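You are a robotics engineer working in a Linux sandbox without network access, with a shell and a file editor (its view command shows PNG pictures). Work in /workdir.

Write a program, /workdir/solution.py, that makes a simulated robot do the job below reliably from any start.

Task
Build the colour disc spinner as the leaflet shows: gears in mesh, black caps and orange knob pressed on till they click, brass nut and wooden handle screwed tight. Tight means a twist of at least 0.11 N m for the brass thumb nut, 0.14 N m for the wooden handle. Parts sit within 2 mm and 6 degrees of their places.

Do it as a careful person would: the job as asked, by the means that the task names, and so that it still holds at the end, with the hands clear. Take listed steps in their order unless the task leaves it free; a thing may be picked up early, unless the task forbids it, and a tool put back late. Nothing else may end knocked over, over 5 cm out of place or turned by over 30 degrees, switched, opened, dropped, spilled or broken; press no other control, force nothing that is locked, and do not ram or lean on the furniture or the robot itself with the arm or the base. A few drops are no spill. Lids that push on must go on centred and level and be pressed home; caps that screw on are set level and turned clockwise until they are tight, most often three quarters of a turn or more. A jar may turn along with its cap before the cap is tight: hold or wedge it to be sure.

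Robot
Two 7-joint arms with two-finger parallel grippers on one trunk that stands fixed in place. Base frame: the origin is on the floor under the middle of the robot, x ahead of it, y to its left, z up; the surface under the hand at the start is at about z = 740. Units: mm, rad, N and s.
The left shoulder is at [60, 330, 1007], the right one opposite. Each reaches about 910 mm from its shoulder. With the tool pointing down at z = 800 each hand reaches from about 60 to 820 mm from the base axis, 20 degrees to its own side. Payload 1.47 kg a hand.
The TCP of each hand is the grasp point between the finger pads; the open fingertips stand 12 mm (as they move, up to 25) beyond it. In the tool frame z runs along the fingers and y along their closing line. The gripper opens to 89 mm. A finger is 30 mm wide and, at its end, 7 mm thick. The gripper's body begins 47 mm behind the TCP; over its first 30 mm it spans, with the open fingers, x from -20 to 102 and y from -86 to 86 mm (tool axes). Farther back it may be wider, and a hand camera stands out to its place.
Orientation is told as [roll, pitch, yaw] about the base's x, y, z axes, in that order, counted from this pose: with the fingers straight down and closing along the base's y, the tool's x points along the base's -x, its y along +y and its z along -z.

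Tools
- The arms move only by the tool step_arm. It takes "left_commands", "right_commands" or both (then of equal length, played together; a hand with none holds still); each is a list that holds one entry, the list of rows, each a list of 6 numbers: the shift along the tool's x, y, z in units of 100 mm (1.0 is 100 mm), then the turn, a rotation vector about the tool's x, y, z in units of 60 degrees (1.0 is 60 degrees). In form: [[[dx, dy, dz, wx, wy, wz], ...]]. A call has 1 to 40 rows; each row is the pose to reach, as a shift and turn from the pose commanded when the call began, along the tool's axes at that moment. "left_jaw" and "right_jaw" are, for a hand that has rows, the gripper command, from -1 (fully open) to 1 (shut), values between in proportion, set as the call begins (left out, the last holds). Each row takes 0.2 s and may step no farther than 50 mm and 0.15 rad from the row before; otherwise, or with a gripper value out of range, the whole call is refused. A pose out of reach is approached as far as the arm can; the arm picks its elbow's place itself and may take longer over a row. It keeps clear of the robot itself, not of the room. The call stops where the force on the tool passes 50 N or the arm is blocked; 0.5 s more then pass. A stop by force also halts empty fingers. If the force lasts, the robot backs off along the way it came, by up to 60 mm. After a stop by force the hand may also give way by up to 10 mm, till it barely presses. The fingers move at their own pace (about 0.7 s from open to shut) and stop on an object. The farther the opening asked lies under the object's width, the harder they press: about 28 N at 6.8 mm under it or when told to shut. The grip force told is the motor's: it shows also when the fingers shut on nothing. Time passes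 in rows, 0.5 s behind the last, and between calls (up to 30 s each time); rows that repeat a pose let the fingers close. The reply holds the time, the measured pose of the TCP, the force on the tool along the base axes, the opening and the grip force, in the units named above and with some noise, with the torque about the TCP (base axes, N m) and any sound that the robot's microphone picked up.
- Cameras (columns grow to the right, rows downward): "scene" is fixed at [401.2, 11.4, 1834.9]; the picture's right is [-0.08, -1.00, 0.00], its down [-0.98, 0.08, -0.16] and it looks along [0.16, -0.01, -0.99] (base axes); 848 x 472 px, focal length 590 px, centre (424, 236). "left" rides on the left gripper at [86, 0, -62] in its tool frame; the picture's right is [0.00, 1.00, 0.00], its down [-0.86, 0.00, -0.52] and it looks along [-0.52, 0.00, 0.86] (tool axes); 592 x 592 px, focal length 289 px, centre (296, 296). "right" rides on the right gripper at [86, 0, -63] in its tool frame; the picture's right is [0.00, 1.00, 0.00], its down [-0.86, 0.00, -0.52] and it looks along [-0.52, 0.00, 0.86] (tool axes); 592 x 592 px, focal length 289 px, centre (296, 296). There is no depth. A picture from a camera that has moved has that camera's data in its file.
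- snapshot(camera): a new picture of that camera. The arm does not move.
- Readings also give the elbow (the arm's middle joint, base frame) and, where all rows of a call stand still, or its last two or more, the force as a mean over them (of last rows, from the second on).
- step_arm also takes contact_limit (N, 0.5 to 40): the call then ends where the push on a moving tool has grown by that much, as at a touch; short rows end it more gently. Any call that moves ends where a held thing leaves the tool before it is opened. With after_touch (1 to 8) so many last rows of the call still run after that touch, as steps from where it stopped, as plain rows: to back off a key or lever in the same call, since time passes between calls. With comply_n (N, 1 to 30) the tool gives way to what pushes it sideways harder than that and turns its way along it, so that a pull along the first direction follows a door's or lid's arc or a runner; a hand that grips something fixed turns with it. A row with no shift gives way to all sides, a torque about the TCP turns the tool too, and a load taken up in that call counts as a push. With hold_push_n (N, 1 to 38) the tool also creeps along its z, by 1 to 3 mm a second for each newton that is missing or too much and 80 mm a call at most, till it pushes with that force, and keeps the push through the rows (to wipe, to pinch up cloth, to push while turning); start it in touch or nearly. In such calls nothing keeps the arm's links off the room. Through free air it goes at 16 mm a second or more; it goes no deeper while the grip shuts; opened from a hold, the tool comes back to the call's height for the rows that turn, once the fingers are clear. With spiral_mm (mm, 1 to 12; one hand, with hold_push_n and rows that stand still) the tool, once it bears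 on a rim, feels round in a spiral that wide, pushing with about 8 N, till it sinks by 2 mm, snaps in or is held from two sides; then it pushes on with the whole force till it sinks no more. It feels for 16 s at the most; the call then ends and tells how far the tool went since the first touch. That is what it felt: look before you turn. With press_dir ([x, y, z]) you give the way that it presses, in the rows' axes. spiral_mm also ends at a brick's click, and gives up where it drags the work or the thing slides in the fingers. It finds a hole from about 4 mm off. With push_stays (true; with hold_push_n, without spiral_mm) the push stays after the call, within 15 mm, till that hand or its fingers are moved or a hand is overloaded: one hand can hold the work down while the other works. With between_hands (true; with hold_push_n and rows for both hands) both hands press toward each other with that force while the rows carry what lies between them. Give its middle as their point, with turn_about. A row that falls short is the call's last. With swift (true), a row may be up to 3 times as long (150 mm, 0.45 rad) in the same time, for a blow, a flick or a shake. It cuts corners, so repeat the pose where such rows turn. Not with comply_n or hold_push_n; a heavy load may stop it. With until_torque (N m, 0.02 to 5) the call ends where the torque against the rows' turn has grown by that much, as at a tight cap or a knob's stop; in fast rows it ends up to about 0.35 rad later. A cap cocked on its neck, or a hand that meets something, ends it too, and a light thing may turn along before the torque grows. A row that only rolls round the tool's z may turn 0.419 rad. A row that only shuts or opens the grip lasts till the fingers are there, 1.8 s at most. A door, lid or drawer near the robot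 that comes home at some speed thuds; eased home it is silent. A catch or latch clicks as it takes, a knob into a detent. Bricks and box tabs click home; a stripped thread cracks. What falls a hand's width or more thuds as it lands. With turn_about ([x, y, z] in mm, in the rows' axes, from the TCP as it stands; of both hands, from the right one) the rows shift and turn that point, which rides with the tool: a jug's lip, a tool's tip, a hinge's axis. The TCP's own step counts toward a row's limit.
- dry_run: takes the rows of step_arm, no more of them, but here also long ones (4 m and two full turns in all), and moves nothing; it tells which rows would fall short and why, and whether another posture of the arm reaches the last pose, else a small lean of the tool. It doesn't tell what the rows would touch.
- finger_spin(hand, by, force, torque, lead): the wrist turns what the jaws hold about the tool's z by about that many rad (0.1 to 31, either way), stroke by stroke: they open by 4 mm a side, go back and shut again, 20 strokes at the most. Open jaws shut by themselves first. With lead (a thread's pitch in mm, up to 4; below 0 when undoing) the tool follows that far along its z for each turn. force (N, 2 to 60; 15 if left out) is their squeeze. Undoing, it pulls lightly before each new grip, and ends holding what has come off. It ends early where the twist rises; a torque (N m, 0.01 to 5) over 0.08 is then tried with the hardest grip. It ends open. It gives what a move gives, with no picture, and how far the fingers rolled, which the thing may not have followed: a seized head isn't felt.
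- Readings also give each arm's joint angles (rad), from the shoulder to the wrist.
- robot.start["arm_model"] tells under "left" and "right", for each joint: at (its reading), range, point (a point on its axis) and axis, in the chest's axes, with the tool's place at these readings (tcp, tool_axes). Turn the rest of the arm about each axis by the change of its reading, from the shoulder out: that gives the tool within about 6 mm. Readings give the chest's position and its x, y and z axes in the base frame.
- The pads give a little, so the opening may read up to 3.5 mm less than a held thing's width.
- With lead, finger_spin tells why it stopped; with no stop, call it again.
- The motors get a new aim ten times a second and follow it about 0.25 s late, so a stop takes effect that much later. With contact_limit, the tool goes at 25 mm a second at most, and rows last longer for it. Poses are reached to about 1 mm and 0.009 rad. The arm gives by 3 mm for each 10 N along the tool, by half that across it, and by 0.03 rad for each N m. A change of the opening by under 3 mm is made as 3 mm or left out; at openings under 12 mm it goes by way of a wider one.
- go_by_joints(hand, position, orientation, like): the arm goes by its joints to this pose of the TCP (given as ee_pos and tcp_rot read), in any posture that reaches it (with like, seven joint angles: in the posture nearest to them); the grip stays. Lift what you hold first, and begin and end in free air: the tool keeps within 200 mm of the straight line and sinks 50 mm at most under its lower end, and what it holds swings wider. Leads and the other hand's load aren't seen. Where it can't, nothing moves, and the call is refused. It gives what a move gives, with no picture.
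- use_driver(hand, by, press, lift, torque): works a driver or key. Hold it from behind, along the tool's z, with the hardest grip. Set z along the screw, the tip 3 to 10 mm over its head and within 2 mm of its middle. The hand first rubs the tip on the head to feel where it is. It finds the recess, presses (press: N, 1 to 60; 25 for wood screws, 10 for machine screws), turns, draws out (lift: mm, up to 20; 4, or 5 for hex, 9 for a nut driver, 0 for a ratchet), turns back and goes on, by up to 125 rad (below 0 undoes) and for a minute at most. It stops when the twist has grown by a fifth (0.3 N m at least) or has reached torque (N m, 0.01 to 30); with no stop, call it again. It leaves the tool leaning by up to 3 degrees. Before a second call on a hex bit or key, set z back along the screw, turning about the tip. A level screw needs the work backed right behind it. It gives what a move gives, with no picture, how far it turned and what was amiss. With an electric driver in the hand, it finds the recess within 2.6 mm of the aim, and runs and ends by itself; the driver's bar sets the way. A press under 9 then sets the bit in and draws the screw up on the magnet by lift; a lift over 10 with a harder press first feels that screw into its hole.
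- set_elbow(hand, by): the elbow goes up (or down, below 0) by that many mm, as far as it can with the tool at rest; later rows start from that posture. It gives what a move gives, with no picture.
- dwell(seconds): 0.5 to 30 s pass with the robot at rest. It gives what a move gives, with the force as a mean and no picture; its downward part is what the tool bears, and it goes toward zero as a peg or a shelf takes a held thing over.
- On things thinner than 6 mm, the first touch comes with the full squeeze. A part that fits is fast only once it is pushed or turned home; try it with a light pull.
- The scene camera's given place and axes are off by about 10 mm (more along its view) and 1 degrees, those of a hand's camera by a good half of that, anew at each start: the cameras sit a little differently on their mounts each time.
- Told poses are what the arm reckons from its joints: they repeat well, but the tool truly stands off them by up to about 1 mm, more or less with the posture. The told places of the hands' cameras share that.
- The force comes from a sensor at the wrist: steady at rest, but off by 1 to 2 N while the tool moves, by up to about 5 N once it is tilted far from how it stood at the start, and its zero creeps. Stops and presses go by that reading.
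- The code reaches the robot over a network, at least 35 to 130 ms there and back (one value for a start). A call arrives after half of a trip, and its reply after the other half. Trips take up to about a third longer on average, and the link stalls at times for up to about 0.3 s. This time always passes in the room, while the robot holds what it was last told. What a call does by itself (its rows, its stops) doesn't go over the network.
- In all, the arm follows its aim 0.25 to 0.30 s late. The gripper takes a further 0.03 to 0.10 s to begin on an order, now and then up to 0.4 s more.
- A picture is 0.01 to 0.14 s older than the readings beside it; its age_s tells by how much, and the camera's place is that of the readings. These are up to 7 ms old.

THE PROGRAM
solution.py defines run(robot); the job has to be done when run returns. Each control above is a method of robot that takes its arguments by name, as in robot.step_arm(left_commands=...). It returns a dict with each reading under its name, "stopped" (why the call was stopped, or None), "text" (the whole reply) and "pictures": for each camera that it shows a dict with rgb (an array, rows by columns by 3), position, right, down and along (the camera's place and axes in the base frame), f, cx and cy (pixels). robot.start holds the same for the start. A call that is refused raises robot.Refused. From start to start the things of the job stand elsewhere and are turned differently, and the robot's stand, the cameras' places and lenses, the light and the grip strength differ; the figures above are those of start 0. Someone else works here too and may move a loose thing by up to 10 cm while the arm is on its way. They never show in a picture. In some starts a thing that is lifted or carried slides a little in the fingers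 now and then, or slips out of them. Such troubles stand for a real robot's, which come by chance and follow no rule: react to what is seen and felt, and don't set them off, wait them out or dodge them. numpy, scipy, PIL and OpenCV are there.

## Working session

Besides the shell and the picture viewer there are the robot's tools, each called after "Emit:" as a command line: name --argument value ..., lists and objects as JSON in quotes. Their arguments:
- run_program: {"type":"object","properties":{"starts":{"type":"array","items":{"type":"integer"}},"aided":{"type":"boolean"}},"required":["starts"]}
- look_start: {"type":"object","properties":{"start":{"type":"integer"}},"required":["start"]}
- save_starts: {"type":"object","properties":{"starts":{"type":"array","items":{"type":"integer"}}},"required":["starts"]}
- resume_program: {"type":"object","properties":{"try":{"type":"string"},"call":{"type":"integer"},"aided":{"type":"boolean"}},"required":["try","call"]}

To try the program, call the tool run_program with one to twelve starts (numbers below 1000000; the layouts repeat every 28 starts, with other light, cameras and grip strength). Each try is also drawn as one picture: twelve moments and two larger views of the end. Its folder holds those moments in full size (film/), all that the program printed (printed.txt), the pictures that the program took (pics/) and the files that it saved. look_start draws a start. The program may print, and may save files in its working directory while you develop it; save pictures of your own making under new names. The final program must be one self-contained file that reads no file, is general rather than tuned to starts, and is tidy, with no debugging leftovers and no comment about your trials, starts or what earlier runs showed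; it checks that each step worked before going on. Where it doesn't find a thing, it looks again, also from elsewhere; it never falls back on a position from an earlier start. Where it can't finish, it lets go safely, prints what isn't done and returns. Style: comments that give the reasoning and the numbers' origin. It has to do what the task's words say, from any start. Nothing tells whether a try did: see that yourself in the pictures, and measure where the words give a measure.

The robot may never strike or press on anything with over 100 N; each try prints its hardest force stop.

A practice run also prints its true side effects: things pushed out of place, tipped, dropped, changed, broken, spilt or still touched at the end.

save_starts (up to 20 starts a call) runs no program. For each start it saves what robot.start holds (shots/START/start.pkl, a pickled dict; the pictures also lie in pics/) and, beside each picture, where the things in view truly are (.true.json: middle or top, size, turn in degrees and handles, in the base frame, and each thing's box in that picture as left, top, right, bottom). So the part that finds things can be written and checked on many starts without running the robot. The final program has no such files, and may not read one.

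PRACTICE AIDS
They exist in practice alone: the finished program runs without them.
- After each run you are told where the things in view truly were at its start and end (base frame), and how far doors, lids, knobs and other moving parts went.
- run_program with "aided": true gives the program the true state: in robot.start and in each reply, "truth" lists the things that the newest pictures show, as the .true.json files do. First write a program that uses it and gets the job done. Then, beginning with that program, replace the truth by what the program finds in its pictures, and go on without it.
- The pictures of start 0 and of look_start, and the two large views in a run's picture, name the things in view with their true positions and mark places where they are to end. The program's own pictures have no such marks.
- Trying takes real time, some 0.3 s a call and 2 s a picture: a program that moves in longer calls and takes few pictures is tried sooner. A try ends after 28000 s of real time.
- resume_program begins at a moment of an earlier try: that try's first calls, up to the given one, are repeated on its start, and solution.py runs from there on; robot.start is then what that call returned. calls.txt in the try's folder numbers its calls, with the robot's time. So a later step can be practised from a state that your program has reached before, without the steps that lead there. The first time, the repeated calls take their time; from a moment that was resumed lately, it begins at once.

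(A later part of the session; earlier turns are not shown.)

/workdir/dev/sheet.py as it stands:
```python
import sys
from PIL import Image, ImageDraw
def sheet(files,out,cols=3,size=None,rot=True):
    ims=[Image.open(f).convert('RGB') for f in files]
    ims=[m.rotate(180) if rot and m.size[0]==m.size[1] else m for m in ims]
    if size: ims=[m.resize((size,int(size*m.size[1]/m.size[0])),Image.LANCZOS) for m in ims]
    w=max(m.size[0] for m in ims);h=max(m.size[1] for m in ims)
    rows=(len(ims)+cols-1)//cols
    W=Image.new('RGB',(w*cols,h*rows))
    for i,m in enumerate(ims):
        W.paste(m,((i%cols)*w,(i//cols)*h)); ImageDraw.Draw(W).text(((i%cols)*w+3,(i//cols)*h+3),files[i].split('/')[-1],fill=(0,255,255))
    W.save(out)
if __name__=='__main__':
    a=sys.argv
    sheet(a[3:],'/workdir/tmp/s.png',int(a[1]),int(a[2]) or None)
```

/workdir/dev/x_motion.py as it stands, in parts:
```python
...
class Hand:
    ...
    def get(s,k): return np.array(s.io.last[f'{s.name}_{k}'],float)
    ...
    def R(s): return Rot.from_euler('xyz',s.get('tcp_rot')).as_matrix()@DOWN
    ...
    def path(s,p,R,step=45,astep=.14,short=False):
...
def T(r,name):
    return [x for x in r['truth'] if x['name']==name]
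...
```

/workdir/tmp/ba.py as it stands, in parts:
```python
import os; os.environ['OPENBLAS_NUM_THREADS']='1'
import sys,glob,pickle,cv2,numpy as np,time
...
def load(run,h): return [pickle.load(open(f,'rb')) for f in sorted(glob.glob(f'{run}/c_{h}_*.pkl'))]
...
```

Emit:
resume_program --try "005_start0" --call 13 --aided true

```text
start 0: the program ran to its end; ended at 132 s after 58 calls; force stops 0; side effects: none; picture: runs/009_start0/film.png
truly, at the start (base frame, mm): spinner base middle [651.0, -46.0, 793.0], turned 40.0 degrees; short white spacer middle [597.0, 342.0, 761.0], turned -60.0 degrees; short white spacer middle [568.0, 200.0, 745.0], turned 140.0 degrees; tall grey spacer middle [520.0, 277.0, 750.0], turned 112.0 degrees; yellow double gear middle [758.0, 203.0, 771.0], turned -66.0 degrees; green pinion middle [649.0, 213.0, 787.0], turned 38.0 degrees; red crank gear middle [705.0, 328.0, 767.0], turned -5.0 degrees; rainbow disc middle [720.0, -298.0, 763.0], turned -90.0 degrees; black axle cap middle [529.0, -362.0, 749.0], turned -76.0 degrees; black axle cap middle [556.0, -410.0, 749.0], turned -89.0 degrees; orange crank knob middle [734.0, -466.0, 748.0], turned 103.0 degrees; brass thumb nut middle [646.0, -437.0, 763.0], turned 16.0 degrees; wooden handle middle [751.0, -392.0, 769.0], turned 60.0 degrees; gear parts board middle [695.0, 270.0, 748.0], turned -93.0 degrees; disc parts board middle [680.0, -338.0, 748.0], turned -90.0 degrees
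truly, at the end (base frame, mm): spinner base middle [368.0, 14.0, 793.0], turned 90.0 degrees; short white spacer middle [368.0, 42.0, 767.0], turned -74.0 degrees; short white spacer middle [567.0, 199.0, 745.0], turned 141.0 degrees; tall grey spacer middle [520.0, 277.0, 750.0], turned 112.0 degrees; yellow double gear middle [372.0, 18.0, 803.0], turned -60.0 degrees; green pinion middle [658.0, 219.0, 787.0], turned 37.0 degrees; red crank gear middle [718.0, 334.0, 767.0], turned -6.0 degrees; rainbow disc middle [720.0, -298.0, 763.0], turned -90.0 degrees; black axle cap middle [529.0, -362.0, 749.0], turned -76.0 degrees; black axle cap middle [556.0, -410.0, 749.0], turned -89.0 degrees; orange crank knob middle [734.0, -466.0, 748.0], turned 103.0 degrees; brass thumb nut middle [646.0, -437.0, 763.0], turned 16.0 degrees; wooden handle middle [751.0, -392.0, 769.0], turned 60.0 degrees; gear parts board middle [707.0, 278.0, 748.0], turned -95.0 degrees; orange t-shirt middle [695.0, 505.0, 746.0], its own corners (two of the hem, then the upper outer ends) [[861.0, 629.0, 742.0], [528.0, 629.0, 742.0], [626.0, 526.0, 745.0], [763.0, 522.0, 745.0]], the middle of its top edge [695.0, 605.0, 746.0], 49% lying open; blue cloth middle [661.0, -558.0, 766.0], its own corners [[783.0, -555.0, 745.0], [676.0, -595.0, 745.0], [540.0, -585.0, 764.0], [673.0, -565.0, 792.0]], 20% lying open
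(left hand): the force on the tool changed by as much as was asked; the commanded pose now lies on the row's line, as far along as the tool got ["stopped in row 1 (left hand): the force on the tool changed by as much as was asked; the commanded pose now lies on the row's line, as far along as the tool got"]
open: t=91.2 p=[372.5  77.5 862.2] rot=[-0.17  0.11 -0.4 ] gap=32.4 F=[-0.4 -2.   0.3] T=[-0.11 -0.06  0.  ] j7=-2.473 None []
    short white spacer [368.0, 42.0, 767.0] -74.0 0 [762.0, 772.0]
    tall grey spacer [520.0, 277.0, 750.0] 112.0 90 [737.0, 762.0]
yaw 112.0
    yellow double gear [767.0, 211.0, 771.0] -68.0 0 [756.0, 786.0]
grip: t=102.0 p=[767.2 211.3 803.4] rot=[ 0.4  -0.06  0.11] gap=19.1 F=[-0.3  0.3 -0.3] T=[-0.05 -0.06  0.  ] j7=-2.983 None []
    yellow double gear [766.0, 211.0, 836.0] -68.0 1 [820.0, 851.0]
in hand [ -0.3  -0.2 -31.9]
above: t=108.2 p=[371.   27.6 863.7] rot=[-0.11  0.34  0.23] gap=19.1 F=[-0.1  0.3 -0.5] T=[-0.05 -0.02  0.  ] j7=-2.365 None []
STOP step_arm stopped in row 1 (left hand): the force on the tool changed by as much as was asked; the commanded pose now lies on the row's line, as far along as the tool got
down: t=109.4 p=[371.6  27.  858.9] rot=[-0.11  0.4   0.23] gap=19.1 F=[-0.2  0.2 -0.6] T=[-0.04 -0.02  0.  ] j7=-2.361 stopped in row 1 (left hand): the force on the tool changed by as much as was asked; the commanded pose now lies on the row's line, as far along as the tool got ["stopped in row 1 (left hand): the force on the tool changed by as much as was asked; the commanded pose now lies on the row's line, as far along as the tool got"]
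spiral: t=126.7 p=[372.5  23.7 858.5] rot=[-0.17 -0.34 -0.57] gap=19.1 F=[1.7 1.2 5.8] T=[ 0.11 -0.11 -0.03] j7=-2.358 None ['the left tool went since the first touch: [0.3, -2.9, -0.3]']
STOP step_arm stopped in row 1 (left hand): the force on the tool changed by as much as was asked; the commanded pose now lies on the row's line, as far along as the tool got
down2: t=127.8 p=[371.8  24.  857.7] rot=[ 0.   -0.4  -0.11] gap=19.6 F=[ 0.1  0.4 -0.7] T=[-0.06  0.02  0.  ] j7=-2.342 stopped in row 1 (left hand): the force on the tool changed by as much as was asked; the commanded pose now lies on the row's line, as far along as the tool got ["stopped in row 1 (left hand): the force on the tool changed by as much as was asked; the commanded pose now lies on the row's line, as far along as the tool got"]
    yellow double gear [370.0, 27.0, 825.0] -71.0 10 [802.0, 847.0]
```

```bash
cd /workdir; cut -c1-170 runs/009_start0/printed.txt | grep -v ^STOP; python3 dev/sheet.py 3 592 runs/009_start0/{sp0,sp0b,sp0c,sp1,ye,yeb}.png
```

```text
    spinner base [371.0, 0.0, 793.0] 90.0 0 [740.0, 846.0]
    short white spacer [597.0, 342.0, 761.0] -60.0 0 [756.0, 766.0]
grip: t=32.4 p=[597.2 341.1 782. ] rot=[ 0.    0.23 20.11] gap=19.6 F=[-0.1  0.6  0.1] T=[-0.08 -0.03  0.  ] j7=-3.023 None []
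    short white spacer [596.0, 342.0, 879.0] -59.0 0 [874.0, 884.0]
in hand [  0.3   0.2 -21.4]
above: t=37.7 p=[371.3  28.1 844.3] rot=[0. 0. 0.] gap=19.6 F=[-0.3 -0.1  0.1] T=[ 0.03 -0.04  0.  ] j7=-2.374 None []
down: t=39.4 p=[371.7  27.8 828.7] rot=[0. 0. 0.] gap=19.6 F=[-0.5  0.   0.6] T=[0.08 0.05 0.01] j7=-2.375 stopped in row 1 (left hand): the force on the tool changed by 
spiral: t=52.0 p=[368.1  29.3 803.5] rot=[ 4.3  -0.17  0.92] gap=19.6 F=[ 0.5 -1.2  0.3] T=[0.   0.   0.01] j7=-2.267 stopped in row 3 (left hand): it sank and bears agai
down2: t=53.1 p=[368.1  29.2 803.1] rot=[ 4.47 -0.23  0.8 ] gap=19.6 F=[ 1.  -1.7 -1.3] T=[0.15 0.02 0.01] j7=-2.264 stopped in row 1 (left hand): the force on the tool c
open: t=54.1 p=[368.2  28.8 803.7] rot=[ 4.18 -0.23  0.8 ] gap=31.3 F=[ 0.3 -1.7  1.2] T=[0.1  0.01 0.  ] j7=-2.271 None []
    short white spacer [368.0, 31.0, 767.0] -75.0 0 [762.0, 772.0]
    short white spacer [568.0, 200.0, 745.0] 140.0 0 [740.0, 750.0]
grip: t=65.4 p=[570.2 199.3 774.3] rot=[-0.11 -0.29  0.23] gap=0.0 F=[-0.3  0.2 11.4] T=[0.   0.03 0.01] j7=-3.018 None []
    short white spacer [567.0, 199.0, 745.0] 141.0 0 [740.0, 750.0]
in hand [  1.1  -1.2 -78.6]
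above: t=70.4 p=[372.4  82.5 876.6] rot=[ 0.    0.11 -0.4 ] gap=0.0 F=[ 0.1  0.3 -0.1] T=[-0.05  0.01  0.  ] j7=-2.48 None []
down: t=71.7 p=[372.4  82.7 870.4] rot=[ 0.    0.23 -0.4 ] gap=0.0 F=[-0.6  0.8  1.1] T=[-0.05 -0.03  0.  ] j7=-2.48 stopped in row 1 (left hand): the force on the tool c
spiral: t=88.9 p=[373.1  75.8 862.4] rot=[-0.17 -0.11 -0.4 ] gap=0.0 F=[-0.6 -2.5  5.9] T=[-0.08  0.    0.02] j7=-2.471 None ['the left tool went since the first touch: [
down2: t=90.0 p=[373.   75.8 862.4] rot=[-0.11  0.   -0.4 ] gap=0.0 F=[ 0.4 -1.8  2. ] T=[-0.13 -0.05  0.  ] j7=-2.47 stopped in row 1 (left hand): the force on the tool 
open: t=91.2 p=[372.5  77.5 862.2] rot=[-0.17  0.11 -0.4 ] gap=32.4 F=[-0.4 -2.   0.3] T=[-0.11 -0.06  0.  ] j7=-2.473 None []
    short white spacer [368.0, 42.0, 767.0] -74.0 0 [762.0, 772.0]
    tall grey spacer [520.0, 277.0, 750.0] 112.0 90 [737.0, 762.0]
yaw 112.0
    yellow double gear [767.0, 211.0, 771.0] -68.0 0 [756.0, 786.0]
grip: t=102.0 p=[767.2 211.3 803.4] rot=[ 0.4  -0.06  0.11] gap=19.1 F=[-0.3  0.3 -0.3] T=[-0.05 -0.06  0.  ] j7=-2.983 None []
    yellow double gear [766.0, 211.0, 836.0] -68.0 1 [820.0, 851.0]
in hand [ -0.3  -0.2 -31.9]
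above: t=108.2 p=[371.   27.6 863.7] rot=[-0.11  0.34  0.23] gap=19.1 F=[-0.1  0.3 -0.5] T=[-0.05 -0.02  0.  ] j7=-2.365 None []
down: t=109.4 p=[371.6  27.  858.9] rot=[-0.11  0.4   0.23] gap=19.1 F=[-0.2  0.2 -0.6] T=[-0.04 -0.02  0.  ] j7=-2.361 stopped in row 1 (left hand): the force on the too
spiral: t=126.7 p=[372.5  23.7 858.5] rot=[-0.17 -0.34 -0.57] gap=19.1 F=[1.7 1.2 5.8] T=[ 0.11 -0.11 -0.03] j7=-2.358 None ['the left tool went since the first touch: [0
down2: t=127.8 p=[371.8  24.  857.7] rot=[ 0.   -0.4  -0.11] gap=19.6 F=[ 0.1  0.4 -0.7] T=[-0.06  0.02  0.  ] j7=-2.342 stopped in row 1 (left hand): the force on the to
    yellow double gear [370.0, 27.0, 825.0] -71.0 10 [802.0, 847.0]
```

View /workdir/tmp/s.png

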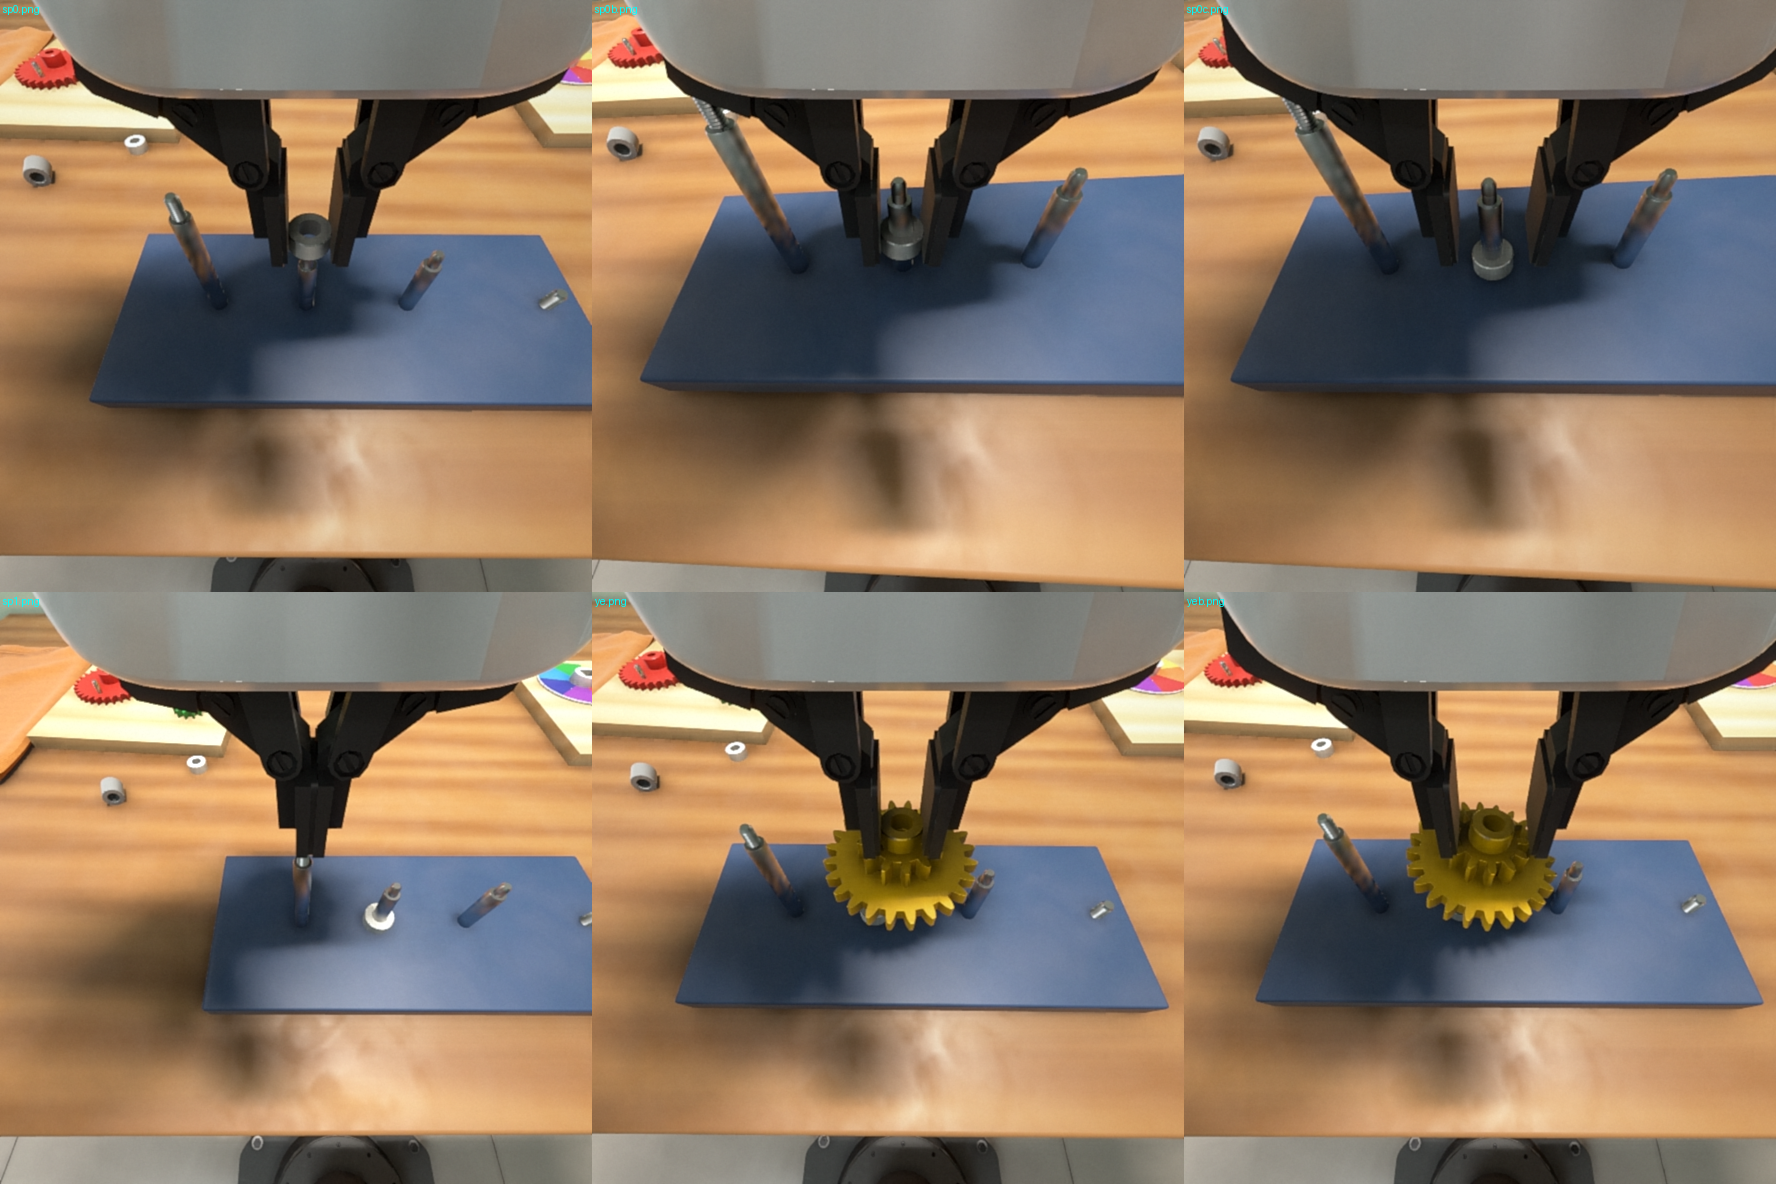

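```bash
cd /workdir
mkdir -p src; cat > src/10_geometry.py <<'EOF'
import cv2
import numpy as np
from scipy import ndimage
from scipy.spatial.transform import Rotation

# ---------------------------------------------------------------------------------------------
# Geometry. Lengths are in mm; angles are in rad unless a name or a comment says degrees.
# ---------------------------------------------------------------------------------------------

X, Y, UP = np.eye(3)
DEG = np.pi / 180
TABLE = 740.0


def vec(*numbers):
    return np.array(numbers, float)


def norm(v):
    return np.linalg.norm(v, axis=-1)


def unit(v):
    return v / np.maximum(norm(v), 1e-12)[..., None]


def flat(v):
    return v * vec(1, 1, 0)


def at_height(p, z):
    return vec(p[0], p[1], z)


def heading(angle):
    """The level unit vector(s) at this angle about the vertical."""
    return np.stack([np.cos(angle), np.sin(angle), np.zeros_like(angle)], -1)


def bearing(v):
    return np.arctan2(v[1], v[0])


def wrap(angle, period=2 * np.pi):
    return (angle + period / 2) % period - period / 2


def turn(rotation_vector):
    return cv2.Rodrigues(np.asarray(rotation_vector, float))[0]


def turn_vector(R):
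    return Rotation.from_matrix(R).as_rotvec()


def angle_between(a, b):
    return np.arccos(np.clip(unit(a) @ unit(b), -1, 1))


def swing(a, b):
    """The rotation vector of the shortest turn that takes direction a to direction b."""
    axis = np.cross(a, b)
    if norm(axis) < 1e-9:
        axis = np.cross(a, X if abs(a[0]) < 0.9 else Y)
    return unit(axis) * angle_between(a, b)


class Pose:
    """A frame: its origin p and its axes, the columns of R."""

    def __init__(self, p, R=np.eye(3)):
        self.p, self.R = np.array(p, float), np.array(R, float)

    def __matmul__(self, other):
        if isinstance(other, Pose):
            return Pose(self @ other.p, self.R @ other.R)
        return np.asarray(other, float) @ self.R.T + self.p

    def inverse(self):
        return Pose(-self.p @ self.R, self.R.T)

    def local(self, points):
        return (points - self.p) @ self.R

    def shifted(self, shift):
        return Pose(self.p + shift, self.R)

    def turned(self, rotation_vector, about=None):
        Q, about = turn(rotation_vector), self.p if about is None else about
        return Pose(about + Q @ (self.p - about), Q @ self.R)

    @property
    def axis(self):
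        return self.R[:, 2]

    @property
    def yaw(self):
        return bearing(self.R[:, 0])

    @property
    def tilt(self):
        return angle_between(self.axis, UP)
EOF
python3 - <<'EOF'
import pickle,numpy as np
p=pickle.load(open('runs/006_start0/s_left_1.pkl','rb'))
print({k:(v if k not in('rgb','truth') else '') for k,v in p.items()})
s=pickle.load(open('shots/3/start.pkl','rb'))
print(s.keys()); print(s['text'][:1500])
for k in range(0,28,3):
    s=pickle.load(open(f'shots/{k}/start.pkl','rb'));p=s['pictures']['left'];q=s['pictures']['right']
    print(k,p['f'],p['cx'],q['f'],s['pictures']['scene']['f'],s['chest position'],s['chest axes'])
EOF
```

```text
{'position': array([ 571.3,  420.4, 1020.5]), 'right': array([-4.0e-04, -1.0e+00, -2.1e-03]), 'down': array([-0.9879,  0.    ,  0.1552]), 'along': array([-0.1552,  0.0021, -0.9879]), 'f': 289.2, 'cx': 296.0, 'cy': 296.0, 'age_s': 0.048, 'rgb': '', 'p': array([514.4, 421. , 931.3]), 'R': array([[ 9.26421235e-01, -8.67031121e-05,  3.76488628e-01],
       [-1.47546935e-03, -9.99993130e-01,  3.40037793e-03],
       [ 3.76485747e-01, -3.70567976e-03, -9.26414999e-01]]), 'gap': 88.8, 'hand': 'left', 'truth': '', 'q': array([ 0.058, -0.199, -0.276,  2.498,  0.063,  0.459, -0.274])}
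dict_keys(['stopped', 'text', 'time', 'left_ee_pos', 'left_tcp_rot', 'left_contact_force', 'left_ft_torque', 'left_finger_gap', 'left_grip_force', 'left_joint angles', 'left_elbow', 'right_ee_pos', 'right_tcp_rot', 'right_contact_force', 'right_ft_torque', 'right_finger_gap', 'right_grip_force', 'right_joint angles', 'right_elbow', 'chest position', 'chest axes', 'pictures', 'arm_model'])
time: 0.0
left_ee_pos: [400.4, 232.4, 1066.8]
left_tcp_rot: [0.002, 0.0, 0.002]
left_contact_force: [0.0, 0.0, 0.0]
left_ft_torque: [0.0, 0.0, 0.0]
left_finger_gap: 88.7
left_grip_force: 0.1
left_joint angles: [1.445, -0.728, -0.813, 2.133, -0.504, 1.559, -2.358]
left_elbow: [76.9, 501.0, 1250.0]
right_ee_pos: [454.4, -88.0, 992.4]
right_tcp_rot: [0.0, 0.0, 0.001]
right_contact_force: [0.0, 0.0, 0.0]
right_ft_torque: [0.0, 0.0, 0.0]
right_finger_gap: 88.7
right_grip_force: 0.1
right_joint angles: [0.449, -0.04, 0.099, 2.012, 0.003, 1.168, -2.595]
right_elbow: [94.1, -308.1, 1301.9]
chest position: [-0.0, 0.0, 1007.1]
chest axes: [[1.0, 0.0004, 0.0], [-0.0004, 1.0, 0.0], [0.0, 0.0, 1.0]]
0 289.2 296.0 289.2 589.8 [0.0, -0.0, 1006.9] [[1.0, 0.0004, 0.0], [-0.0004, 1.0, 0.0], [0.0, 0.0, 1.0]]
3 289.2 296.0 289.2 639.1 [-0.0, 0.0, 1007.1] [[1.0, 0.0004, 0.0], [-0.0004, 1.0, 0.0], [0.0, 0.0, 1.0]]
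6 289.2 296.0 289.2 648.4 [-0.1, 0.1, 1006.9] [[1.0, 0.0004, 0.0], [-0.0004, 1.0, 0.0], [0.0, 0.0, 1.0]]
9 289.2 296.0 289.2 586.9 [0.2, 0.1, 1007.1] [[1.0, 0.0004, 0.0], [-0.0004, 1.0, 0.0], [0.0, 0.0, 1.0]]
12 289.2 296.0 289.2 648.4 [0.0, 0.2, 1006.9] [[1.0, 0.0004, 0.0], [-0.0004, 1.0, 0.0], [0.0, 0.0, 1.0]]
15 289.2 296.0 289.2 611.5 [0.1, 0.0, 1006.9] [[1.0, 0.0004, 0.0], [-0.0004, 1.0, 0.0], [0.0, 0.0, 1.0]]
18 289.2 296.0 289.2 578.1 [0.2, -0.0, 1007.1] [[1.0, 0.0, 0.0], [0.0, 1.0, 0.0], [0.0, 0.0, 1.0]]
21 289.2 296.0 289.2 648.4 [-0.0, -0.1, 1006.9] [[1.0, 0.0004, 0.0], [-0.0004, 1.0, 0.0], [0.0, 0.0, 1.0]]
24 289.2 296.0 289.2 553.8 [-0.1, 0.0, 1006.8] [[1.0, 0.0004, 0.0], [-0.0004, 1.0, 0.0], [0.0, 0.0, 1.0]]
27 289.2 296.0 289.2 611.0 [0.0, -0.0, 1007.0] [[1.0, 0.0, 0.0], [0.0, 1.0, 0.0], [0.0, 0.0, 1.0]]
```

```bash
cd /workdir; cat > src/20_camera.py <<'EOF'


# ---------------------------------------------------------------------------------------------
# The gripper's shape and the hand cameras
# ---------------------------------------------------------------------------------------------

WIDE = 88.8                      # the full opening
DOWN = np.diag([-1.0, 1.0, -1.0])  # tool axes at roll = pitch = yaw = 0
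LOOK = 31.25 * DEG               # the camera's line of sight leans this far toward the fingers
MOUNT = Pose([86, 0, -62.5], np.array([[0, -np.cos(LOOK), -np.sin(LOOK)], [1, 0, 0],
                                       [0, -np.sin(LOOK), np.cos(LOOK)]]))


def pad_end(gap):
    """How far the pads reach beyond the TCP. Each finger swings on 55 mm links, which gives the
    stated 12 mm (open) to 25 mm (nearly shut); the metal stands 0.8 mm beyond the pad."""
    return -30.67 + np.sqrt(55 ** 2 - (gap / 2 - 8.8) ** 2)


class Box:
    def __init__(self, low, high):
        self.low, self.high = np.minimum(low, high), np.maximum(low, high)

    def hides(self, eye, points):
        ray = points - eye + 1e-9
        a, b = (self.low - eye) / ray, (self.high - eye) / ray
        return np.maximum(np.minimum(a, b).max(-1), 0) < np.minimum(np.maximum(a, b).min(-1), 1)

    def distance(self, points):
        """Distance to the box, below 0 inside it."""
        d = np.maximum(self.low - points, points - self.high)
        return norm(np.maximum(d, 0)) + np.minimum(d.max(-1), 0)


class Drum:
    """An upright cylinder of radius r from z0 to z1, with its axis at (x, 0)."""

    def __init__(self, r, z0, z1, x=0.0):
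        self.r, self.z0, self.z1, self.x = r, z0, z1, x

    def hides(self, eye, points, skin=0.15):
        ray, e = points - eye + 1e-9, eye[:2] - (self.x, 0)
        a, b = (ray[:, :2] ** 2).sum(1), ray[:, :2] @ e
        root = np.sqrt(np.maximum(b * b - a * (e @ e - (self.r - skin) ** 2), 0))
        s, t = (self.z0 + skin - eye[2]) / ray[:, 2], (self.z1 - skin - eye[2]) / ray[:, 2]
        enter = np.maximum(np.maximum((-b - root) / a, np.minimum(s, t)), 0)
        return enter < np.minimum(np.minimum((-b + root) / a, np.maximum(s, t)), 1)

    def distance(self, points):
        d = np.stack([np.hypot(points[..., 0] - self.x, points[..., 1]) - self.r,
                      np.maximum(self.z0 - points[..., 2], points[..., 2] - self.z1)], -1)
        return norm(np.maximum(d, 0)) + np.minimum(d.max(-1), 0)


def gripper_boxes(gap):
    """The gripper in its own frame: fingertip, finger and links of each side, then the body."""
    end, y = pad_end(gap) + 0.8, gap / 2
    boxes = []
    for s in (1, -1):
        boxes += [Box(vec(-16, s * y, end), vec(16, s * (y + 7.5), end - 16)),
                  Box(vec(-16, s * y, end - 16), vec(16, s * (y + 14), end - 36)),
                  Box(vec(-18, s * y, end - 36), vec(18, s * (y + 26), end - 56)),
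                  Box(vec(-18, s * min(y, 10), end - 50), vec(18, s * (y + 42), -47))]
    return boxes + [Box(vec(-38, -50, -47), vec(38, 50, -160))]


class View:
    """One picture of a hand's camera, with the tool's pose and opening when it was taken."""

    def __init__(self, picture, tool, gap, mount):
        self.rgb = cv2.GaussianBlur(np.asarray(picture["rgb"], np.float32), (0, 0), 0.7)
        self.f, self.centre = picture["f"], vec(picture["cx"], picture["cy"]) - 0.5
        self.tool, self.gap, self.camera = tool, gap, tool @ mount

    def project(self, points):
        c = self.camera.local(points)
        return c[..., :2] / np.maximum(c[..., 2:], 1.0) * self.f + self.centre

    def rays(self, pixels):
        d = (np.asarray(pixels, float) - self.centre) / self.f
        return np.concatenate([d, np.ones_like(d[..., :1])], -1) @ self.camera.R.T

    def ground(self, pixels, z):
        """Where the pixels' rays meet the level plane at height z."""
        ray = self.rays(pixels)
        return self.camera.p + ray * ((z - self.camera.p[2]) / np.minimum(ray[..., 2:], -1e-3))

    def sample(self, pixels, image=None):
        image = self.rgb if image is None else image
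        grid = np.asarray(pixels, np.float32).reshape(-1, 2)
        count = len(grid)
        grid = np.resize(grid, (count // 512 + 1, 512, 2))      # remap wants a picture-like grid
        out = cv2.remap(image, grid, None, cv2.INTER_LINEAR, borderMode=cv2.BORDER_REPLICATE)
        return out.reshape((-1,) + image.shape[2:])[:count].reshape(pixels.shape[:-1]
                                                                    + image.shape[2:])

    def sees(self, points, margin=0.8):
        """Which points are in the picture and not behind the gripper."""
        ok = (np.abs(self.project(points) - self.centre) < self.centre - 4).all(-1)
        eye, local = self.tool.local(self.camera.p), self.tool.local(points)
        for box in gripper_boxes(self.gap):
            ok &= ~Box(box.low - margin, box.high + margin).hides(eye, local)
        return ok

    def across(self, points, tangents):
        """The pixels of edge points, the edges' normals in the picture, and how many pixels the
        points go along these normals per mm of shift in the room."""
        pixels = self.project(points)
        along = self.project(points + 0.01 * tangents) - pixels
        normals = unit(along[:, ::-1] * (1, -1))
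        c = self.camera.local(points)
        slope = np.c_[normals, -(normals * c[:, :2]).sum(1) / c[:, 2]] * self.f / c[:, 2:]
        return pixels, normals, slope @ self.camera.R.T

    def find_edges(self, pixels, normals, reach, brighter=False):
        """Looks along the normals for the colour step nearest to each pixel, up to reach pixels
        off. Gives its offset and its steepness (grey levels a pixel; 0 where there is none).
        With brighter, only steps from dark to bright count."""
        s = np.arange(-np.ceil(reach) - 1.5, np.ceil(reach) + 1.6, 0.5)
        line = self.sample(pixels[:, None] + normals[:, None] * s[:, None])
        step, s = line[:, 2:] - line[:, :-2], s[1:-1]
        slope = np.maximum(step.mean(-1), 0) if brighter else norm(step) / np.sqrt(3)
        middle = slope[:, 2:-2]
        peak = (middle >= slope[:, 1:-3]) & (middle >= slope[:, 3:-1])
        worth = peak * np.sqrt(middle) * np.exp(-0.5 * (s[2:-2] / reach) ** 2)
        rows, k = np.arange(len(pixels)), worth.argmax(1) + 2
        top = slope[rows, k]
        around = np.maximum(slope[rows[:, None], k[:, None] + np.arange(-2, 3)]
                            - 0.6 * top[:, None], 1e-6)
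        offset = s[k] + around @ np.arange(-1, 1.1, 0.5) / around.sum(1)
        return offset, top * (worth.max(1) > 0)


def finger_edges(gap):
    """Straight edges of the dark fingers that stand against the room in the hand's own picture,
    in the tool frame: points, tangents and the directions away from the finger."""
    end, y = pad_end(gap), gap / 2
    lines = [((-14.92, y, end - 30), (-14.92, y, end - 7), (-1, -1, 0), 24),    # pad, far side
             ((-8, y, end - 0.05), (8, y, end - 0.05), (0, -1, 1), 16),         # pad, end
             ((14, y + 3, end + 0.51), (14, y + 5.3, end + 0.51), (1, 0, 1), 6),   # metal, end
             ((16, y + 6.61, end - 13), (16, y + 6.61, end - 6), (1, 1, 0), 10)]   # metal, outside
    if gap < 50:                 # the camera then looks at the finger's outer face instead
        lines.pop()
    rows = [np.r_[np.add(a, np.subtract(b, a) * t), unit(np.subtract(b, a)), out]
            for a, b, out, count in lines for t in np.linspace(0, 1, count)]
    both = np.r_[rows, rows * np.tile([1, -1, 1], 3)]
    return both[:, :3], both[:, 3:6], both[:, 6:]


def calibrate(shots):
    """Finds where a hand's camera really sits from its pictures of its own fingers. The told
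    mount can be off by over 10 mm. Errors that remain vanish at the fingertips, where it counts.
    shots: (picture, opening) pairs; those of one opening are averaged to even out the room."""
    views = []
    for gap in {round(g) for _, g in shots}:
        same = [(p, g) for p, g in shots if round(g) == gap]
        picture = dict(same[0][0], rgb=np.mean([p["rgb"] for p, _ in same], 0))
        views.append(View(picture, Pose([0, 0, 0]), np.mean([g for _, g in same]), MOUNT))

    def outward(view):
        points, tangents, out = finger_edges(view.gap)
        pixels, normals, slope = view.across(points, tangents)
        sign = np.sign((slope * out).sum(1))[:, None]
        return points, pixels, normals * sign, slope * sign

    best = np.zeros(3)
    for span, step in ((24, 1.5), (1.5, 0.5)):        # coarse to fine over the camera's place
        ticks = np.arange(-span, span + 0.1, step)
        shifts = best + np.stack(np.meshgrid(ticks, ticks, ticks), -1).reshape(-1, 3)
        score = 0
        for view in views:
            points, _, normals, _ = outward(view)
            points, normals = points[::3], normals[::3] * step * 1.3
            grey = cv2.GaussianBlur(np.log(view.rgb.mean(2) + 20), (0, 0), step)
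            pixels = view.project(points - shifts[:, None])
            rise = view.sample(pixels + normals, grey) - view.sample(pixels - normals, grey)
            score = score + np.minimum(rise, 0.5).sum(1)
        best = shifts[np.argmax(score)]
    mount, lean = MOUNT.shifted(best), np.zeros(3)
    stiffness = np.diag(1 / vec(10, 10, 10, 0.008, 0.008, 0.008) ** 2)   # the stated tolerances
    for reach in (3, 2, 2, 1.5, 1.5):
        H, g = stiffness.copy(), stiffness @ np.r_[np.zeros(3), -lean]
        for view in views:
            view.camera = mount
            points, pixels, normals, slope = outward(view)
            offset, strength = view.find_edges(pixels, normals, reach, brighter=True)
            J = -np.c_[slope, np.cross(points - mount.p, slope)]
            w = (strength > 3) / (0.4 ** 2 + (offset / reach * 1.5) ** 2)
            H, g = H + J.T @ (J * w[:, None]), g + J.T @ (w * offset)
        d = np.linalg.solve(H, g)
        mount, lean = mount.shifted(d[:3]).turned(d[3:]), lean + d[3:]
    return mount
EOF
cat > dev/build.sh <<'EOF'
#!/bin/bash
cd /workdir; cat src/*.py > dev/full.py
EOF
chmod +x dev/build.sh; dev/build.sh
cat > dev/data.py <<'EOF'
import sys,os,pickle,glob,json,time
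os.environ['OPENBLAS_NUM_THREADS']='1'
sys.path.insert(0,'/workdir/dev')
from full import *
np.set_printoptions(precision=2,suppress=True,linewidth=200)
def rundir(k): return glob.glob(f'/workdir/runs/00[678]_start{k}')[0]
def load(f): return pickle.load(open(f,'rb'))
def mk(p,mount): 
    v=View(p,Pose(p['p'],p['R']),p['gap'],mount); v.raw=p['rgb']; v.hand=p['hand']; v.truth=p.get('truth'); return v
_M='/workdir/tmp/mounts.pkl'
MOUNTS=load(_M) if os.path.exists(_M) else {}
def survey_pics(k,h): return [load(f'{rundir(k)}/s_{h}_{i}.pkl') for i in range(6)]
def survey(k): return [mk(p,MOUNTS[k,h]) for h in('left','right') for p in survey_pics(k,h)[1:]]
def truth0(k): return json.load(open(f'/workdir/shots/{k}/pics/000_scene.true.json'))['things']
def montage(ims,cols,out='/workdir/tmp/s.png'):
    h=max(m.shape[0] for m in ims);w=max(m.shape[1] for m in ims)
    W=np.zeros(((len(ims)+cols-1)//cols*h,cols*w,3),'u1')
    for i,m in enumerate(ims): W[i//cols*h:i//cols*h+m.shape[0],i%cols*w:i%cols*w+m.shape[1]]=m
    cv2.imwrite(out,W[:,:,::-1])
def crop(v,p,half,size,text=None,pts=None,gamma=1):
    u=v.project(np.array(p,float)); s=size/(2*half)
    A=np.array([[-s,0,size/2+s*u[0]],[0,-s,size/2+s*u[1]]])
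    m=cv2.warpAffine(np.asarray(v.raw,'u1'),A,(size,size),flags=cv2.INTER_CUBIC)
    if gamma!=1: m=(255*(m/255.)**gamma).astype('u1')
    if pts is not None:
        for P,col in pts:
            for q in v.project(P)@A[:,:2].T+A[:,2]: cv2.circle(m,(int(round(q[0]*4)),int(round(q[1]*4))),3,col,-1,cv2.LINE_AA,2)
    if text: cv2.putText(m,text,(1,10),0,.38,(0,255,255),1)
    return m
EOF
cat > tmp/cal.py <<'EOF'
import sys; sys.path.insert(0,'/workdir/dev')
from data import *
M={}
for k in range(28):
    o=''
    for h in('left','right'):
        t=time.time();m=calibrate([(p,p['gap']) for p in survey_pics(k,h)]); M[k,h]=m
        o+=f'{m.p-MOUNT.p} {np.degrees(turn_vector(MOUNT.R.T@m.R))}  '
    print(k,o,round(time.time()-t,2))
pickle.dump(M,open('/workdir/tmp/mounts.pkl','wb'))
EOF
timeout 300 python3 tmp/cal.py
```

```text
0 [  2.61   5.32 -14.49] [ 0.82  0.24 -0.12]  [5.18 2.49 5.32] [ 0.23 -0.18 -0.46]   0.11
1 [ 3.23 -2.17  0.22] [ 0.35 -0.13 -0.  ]  [  7.77  -2.47 -11.44] [ 0.35 -0.7  -0.18]   0.11
2 [-0.11 -9.43  2.47] [ 0.44 -0.81  0.2 ]  [ 0.96 -6.13 -2.58] [ 0.2   0.1  -0.07]   0.11
3 [-1.27 -6.79 -1.47] [0.16 0.09 0.16]  [ 4.87  2.98 -7.36] [ 0.35 -0.18  0.05]   0.1
4 [ 2.02 -0.81  1.37] [ 0.66 -0.12  0.11]  [ 5.94  4.11 -5.96] [ 0.48  0.45 -0.26]   0.11
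5 [-7.08  1.04  3.86] [0.88 0.26 0.14]  [-7.55 -2.46 -0.6 ] [ 0.64 -0.03  0.28]   0.1
6 [12.57 -3.15 -8.31] [ 0.27 -0.08  0.04]  [11.27  0.01 -9.19] [ 1.25 -0.26 -0.24]   0.1
7 [-10.02   2.98   3.64] [0.82 0.41 0.27]  [ 0.74 -0.58 -5.85] [-0.09 -0.12 -0.22]   0.1
8 [-5.81 -4.15 -5.92] [ 0.63 -0.49  0.43]  [-0.32 -0.63 -5.26] [0.78 0.03 0.62]   0.1
9 [0.58 0.78 4.44] [ 0.01 -0.13 -0.39]  [-2.41  0.15  3.81] [0.35 0.34 0.12]   0.11
10 [  2.86   0.41 -13.71] [ 0.75 -0.29  0.44]  [ 6.83  6.37 -0.52] [0.52 0.11 0.07]   0.11
11 [-7.75 -4.21  2.95] [1.07 0.13 0.45]  [ 8.5  -1.25 -6.72] [1.07 0.26 0.16]   0.1
12 [-2.88  0.37 -1.07] [0.17 0.2  0.52]  [ 1.94 -1.45 -2.94] [-0.12  0.25  0.23]   0.1
13 [  4.79  -3.48 -11.87] [ 0.97 -0.47 -0.04]  [-1.41 -1.13  5.54] [ 0.39 -0.36 -0.09]   0.1
14 [ 0.48 -3.56 -3.2 ] [0.02 0.03 0.23]  [-4.25  1.74  6.26] [ 0.25 -0.59 -0.24]   0.1
15 [-7.79 -5.09  7.49] [ 1.22 -0.26  0.31]  [-13.14   5.87   6.46] [ 0.18 -0.15 -0.34]   0.09
16 [  7.63  -0.08 -10.16] [0.78 0.16 0.13]  [-5.61 -1.87 -1.07] [ 0.51 -0.05  0.5 ]   0.09
17 [-1.29  3.43 -1.96] [ 0.41 -0.14  0.43]  [-4.07  2.59  3.73] [ 0.6  -0.19 -0.33]   0.09
18 [-0.87  1.95  8.38] [ 0.01  0.58 -0.05]  [1.05 3.38 6.82] [0.63 0.02 0.19]   0.1
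19 [8.32 0.58 0.99] [ 0.53 -0.01  0.02]  [ 3.2   1.91 -5.13] [ 0.78 -0.39 -0.06]   0.1
20 [ 3.6   7.16 -6.81] [0.91 0.15 0.02]  [ -1.31  -0.56 -12.8 ] [ 0.52 -0.78  0.17]   0.17
21 [ 1.61 -3.81  0.88] [ 0.43 -0.2  -0.12]  [-2.34 -2.79 -3.2 ] [-0.1   0.28 -0.04]   0.1
22 [ 8.33 -5.26 -6.33] [ 1.05  0.07 -0.85]  [ 4.24  4.39 -5.48] [0.4  0.28 0.11]   0.1
23 [-1.15 -1.65 -4.74] [ 0.35  0.83 -0.53]  [0.23 8.44 0.28] [-0.56  0.03 -0.42]   0.1
24 [-10.01   3.     3.74] [ 0.6  -1.02 -0.12]  [-4.34  0.63  0.69] [ 0.1  -0.47  0.24]   0.1
25 [ 0.65 -2.94  5.59] [ 0.87 -0.2  -0.4 ]  [  5.78   0.23 -12.38] [ 1.03 -0.72 -0.14]   0.11
26 [-2.28  0.74 -2.38] [ 0.47 -0.15  0.31]  [-6.36  1.75  4.19] [-0.02  0.04 -0.21]   0.1
27 [ 4.94 -0.77 -2.56] [ 0.69  0.13 -0.26]  [  6.22   1.09 -11.66] [ 0.27 -0.41  0.3 ]   0.11
```

```bash
cd /workdir; python3 - <<'EOF'
import re
s=open('src/20_camera.py').read()
s=s.replace("LOOK = 31.25 * DEG ","LOOK = 31.05 * DEG ")
old=s[s.index("    mount, lean = MOUNT.shifted(best)"):]
new='''    # Unknowns: shift, turn, and how far blur makes the bright side creep over an edge (pixels).
    mount, x = MOUNT.shifted(best), np.zeros(7)
    stiffness = np.diag(1 / vec(10, 10, 10, 0.006, 0.006, 0.006, 0.2) ** 2)
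    for reach in (3, 2, 2, 1.5, 1.5):
        H, g = stiffness.copy(), -stiffness @ x
        for view in views:
            view.camera = mount
            points, pixels, normals, slope = outward(view)
            offset, strength = view.find_edges(pixels, normals, reach, brighter=True)
            offset -= x[6]
            J = np.c_[-slope, -np.cross(points - mount.p, slope), np.ones(len(points))]
            w = (strength > 3) / (0.4 ** 2 + (offset / reach * 1.5) ** 2)
            H, g = H + J.T @ (J * w[:, None]), g + J.T @ (w * offset)
        d = np.linalg.solve(H, g)
        mount, x = mount.shifted(d[:3]).turned(d[3:6]), x + d
    return mount
'''
s=s.replace(old,new);open('src/20_camera.py','w').write(s)
EOF
dev/build.sh; cat > tmp/cal.py <<'EOF'
import sys; sys.path.insert(0,'/workdir/dev')
from data import *
M={};A=[]
for k in range(28):
    o=''
    for h in('left','right'):
        m=calibrate([(p,p['gap']) for p in survey_pics(k,h)]); M[k,h]=m
        A.append(np.r_[m.p-MOUNT.p,np.degrees(turn_vector(MOUNT.R.T@m.R))])
A=np.array(A);print(A[:4],A.mean(0),A.std(0))
pickle.dump(M,open('/workdir/tmp/mounts.pkl','wb'))
for k in(0,1):
  for h in('left','right'):
    ps=[load(f'/workdir/runs/004_start{k}/f_{h}_{g}.pkl') for g in('88','60','40','25','10')]
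    for sel in([0],[0,3],[0,1,3]):
        m=calibrate([(ps[i],ps[i]['gap']) for i in sel]);print(k,h,sel,np.r_[m.p-MOUNT.p,np.degrees(turn_vector(MOUNT.R.T@m.R))])
EOF
timeout 300 python3 tmp/cal.py
cat > tmp/crops.py <<'EOF'
import sys; sys.path.insert(0,'/workdir/dev')
from data import *
ims=[]
for k in range(28):
    V=survey(k);T=truth0(k);row=[]
    for nm,n in(('white',2),('grey',1),('black',2),('knob',1),('nut',1),('handle',1)):
        ts=[t for t in T if nm in t['name'] and ('spacer' in t['name'] or nm not in('white','grey'))]
        for i in range(n):
            if i>=len(ts): row.append(np.zeros((110,110,3),'u1'));continue
            c=np.array(ts[i]['centre']);P=c+np.array([[0,0,0],[15,0,0],[-15,0,0],[0,15,0],[0,-15,0]])
            v=min(V,key=lambda v:norm(v.camera.p-c)+1000*(~v.sees(P)).sum())
            row.append(crop(v,c,50 if nm=='handle' else 28,110,str(k)))
    ims+=row
montage(ims,16)
EOF
timeout 300 python3 tmp/crops.py
```

```text
[[  3.34   5.35 -13.97   0.13   0.23  -0.12]
 [  5.28   2.46   5.42  -0.06  -0.17  -0.46]
 [  3.28  -2.21   0.26   0.1   -0.12  -0.  ]
 [  7.83  -2.62 -11.41   0.11  -0.64  -0.2 ]] [ 0.8  -0.08 -1.81  0.04 -0.07  0.01] [5.59 3.51 5.98 0.18 0.32 0.31]
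0 left [0] [  3.44   5.2  -13.82   0.04   0.31  -0.14]
0 left [0, 3] [  3.48   5.43 -13.77  -0.     0.23  -0.09]
0 left [0, 1, 3] [  3.42   5.16 -13.88   0.07   0.34  -0.13]
0 right [0] [ 5.18  2.6   5.37 -0.01 -0.22 -0.41]
0 right [0, 3] [ 5.32  2.47  5.53 -0.14 -0.17 -0.44]
0 right [0, 1, 3] [ 5.24  2.65  5.43 -0.06 -0.24 -0.4 ]
1 left [0] [ 3.34 -2.29  0.37  0.03 -0.1  -0.03]
1 left [0, 3] [ 3.38 -2.42  0.38  0.   -0.05 -0.06]
1 left [0, 1, 3] [ 3.33 -2.31  0.34  0.05 -0.1  -0.05]
1 right [0] [  7.96  -2.55 -11.27   0.01  -0.68  -0.19]
1 right [0, 3] [  8.27  -2.66 -10.94  -0.23  -0.64  -0.2 ]
1 right [0, 1, 3] [  8.16  -2.57 -11.02  -0.16  -0.67  -0.19]
```

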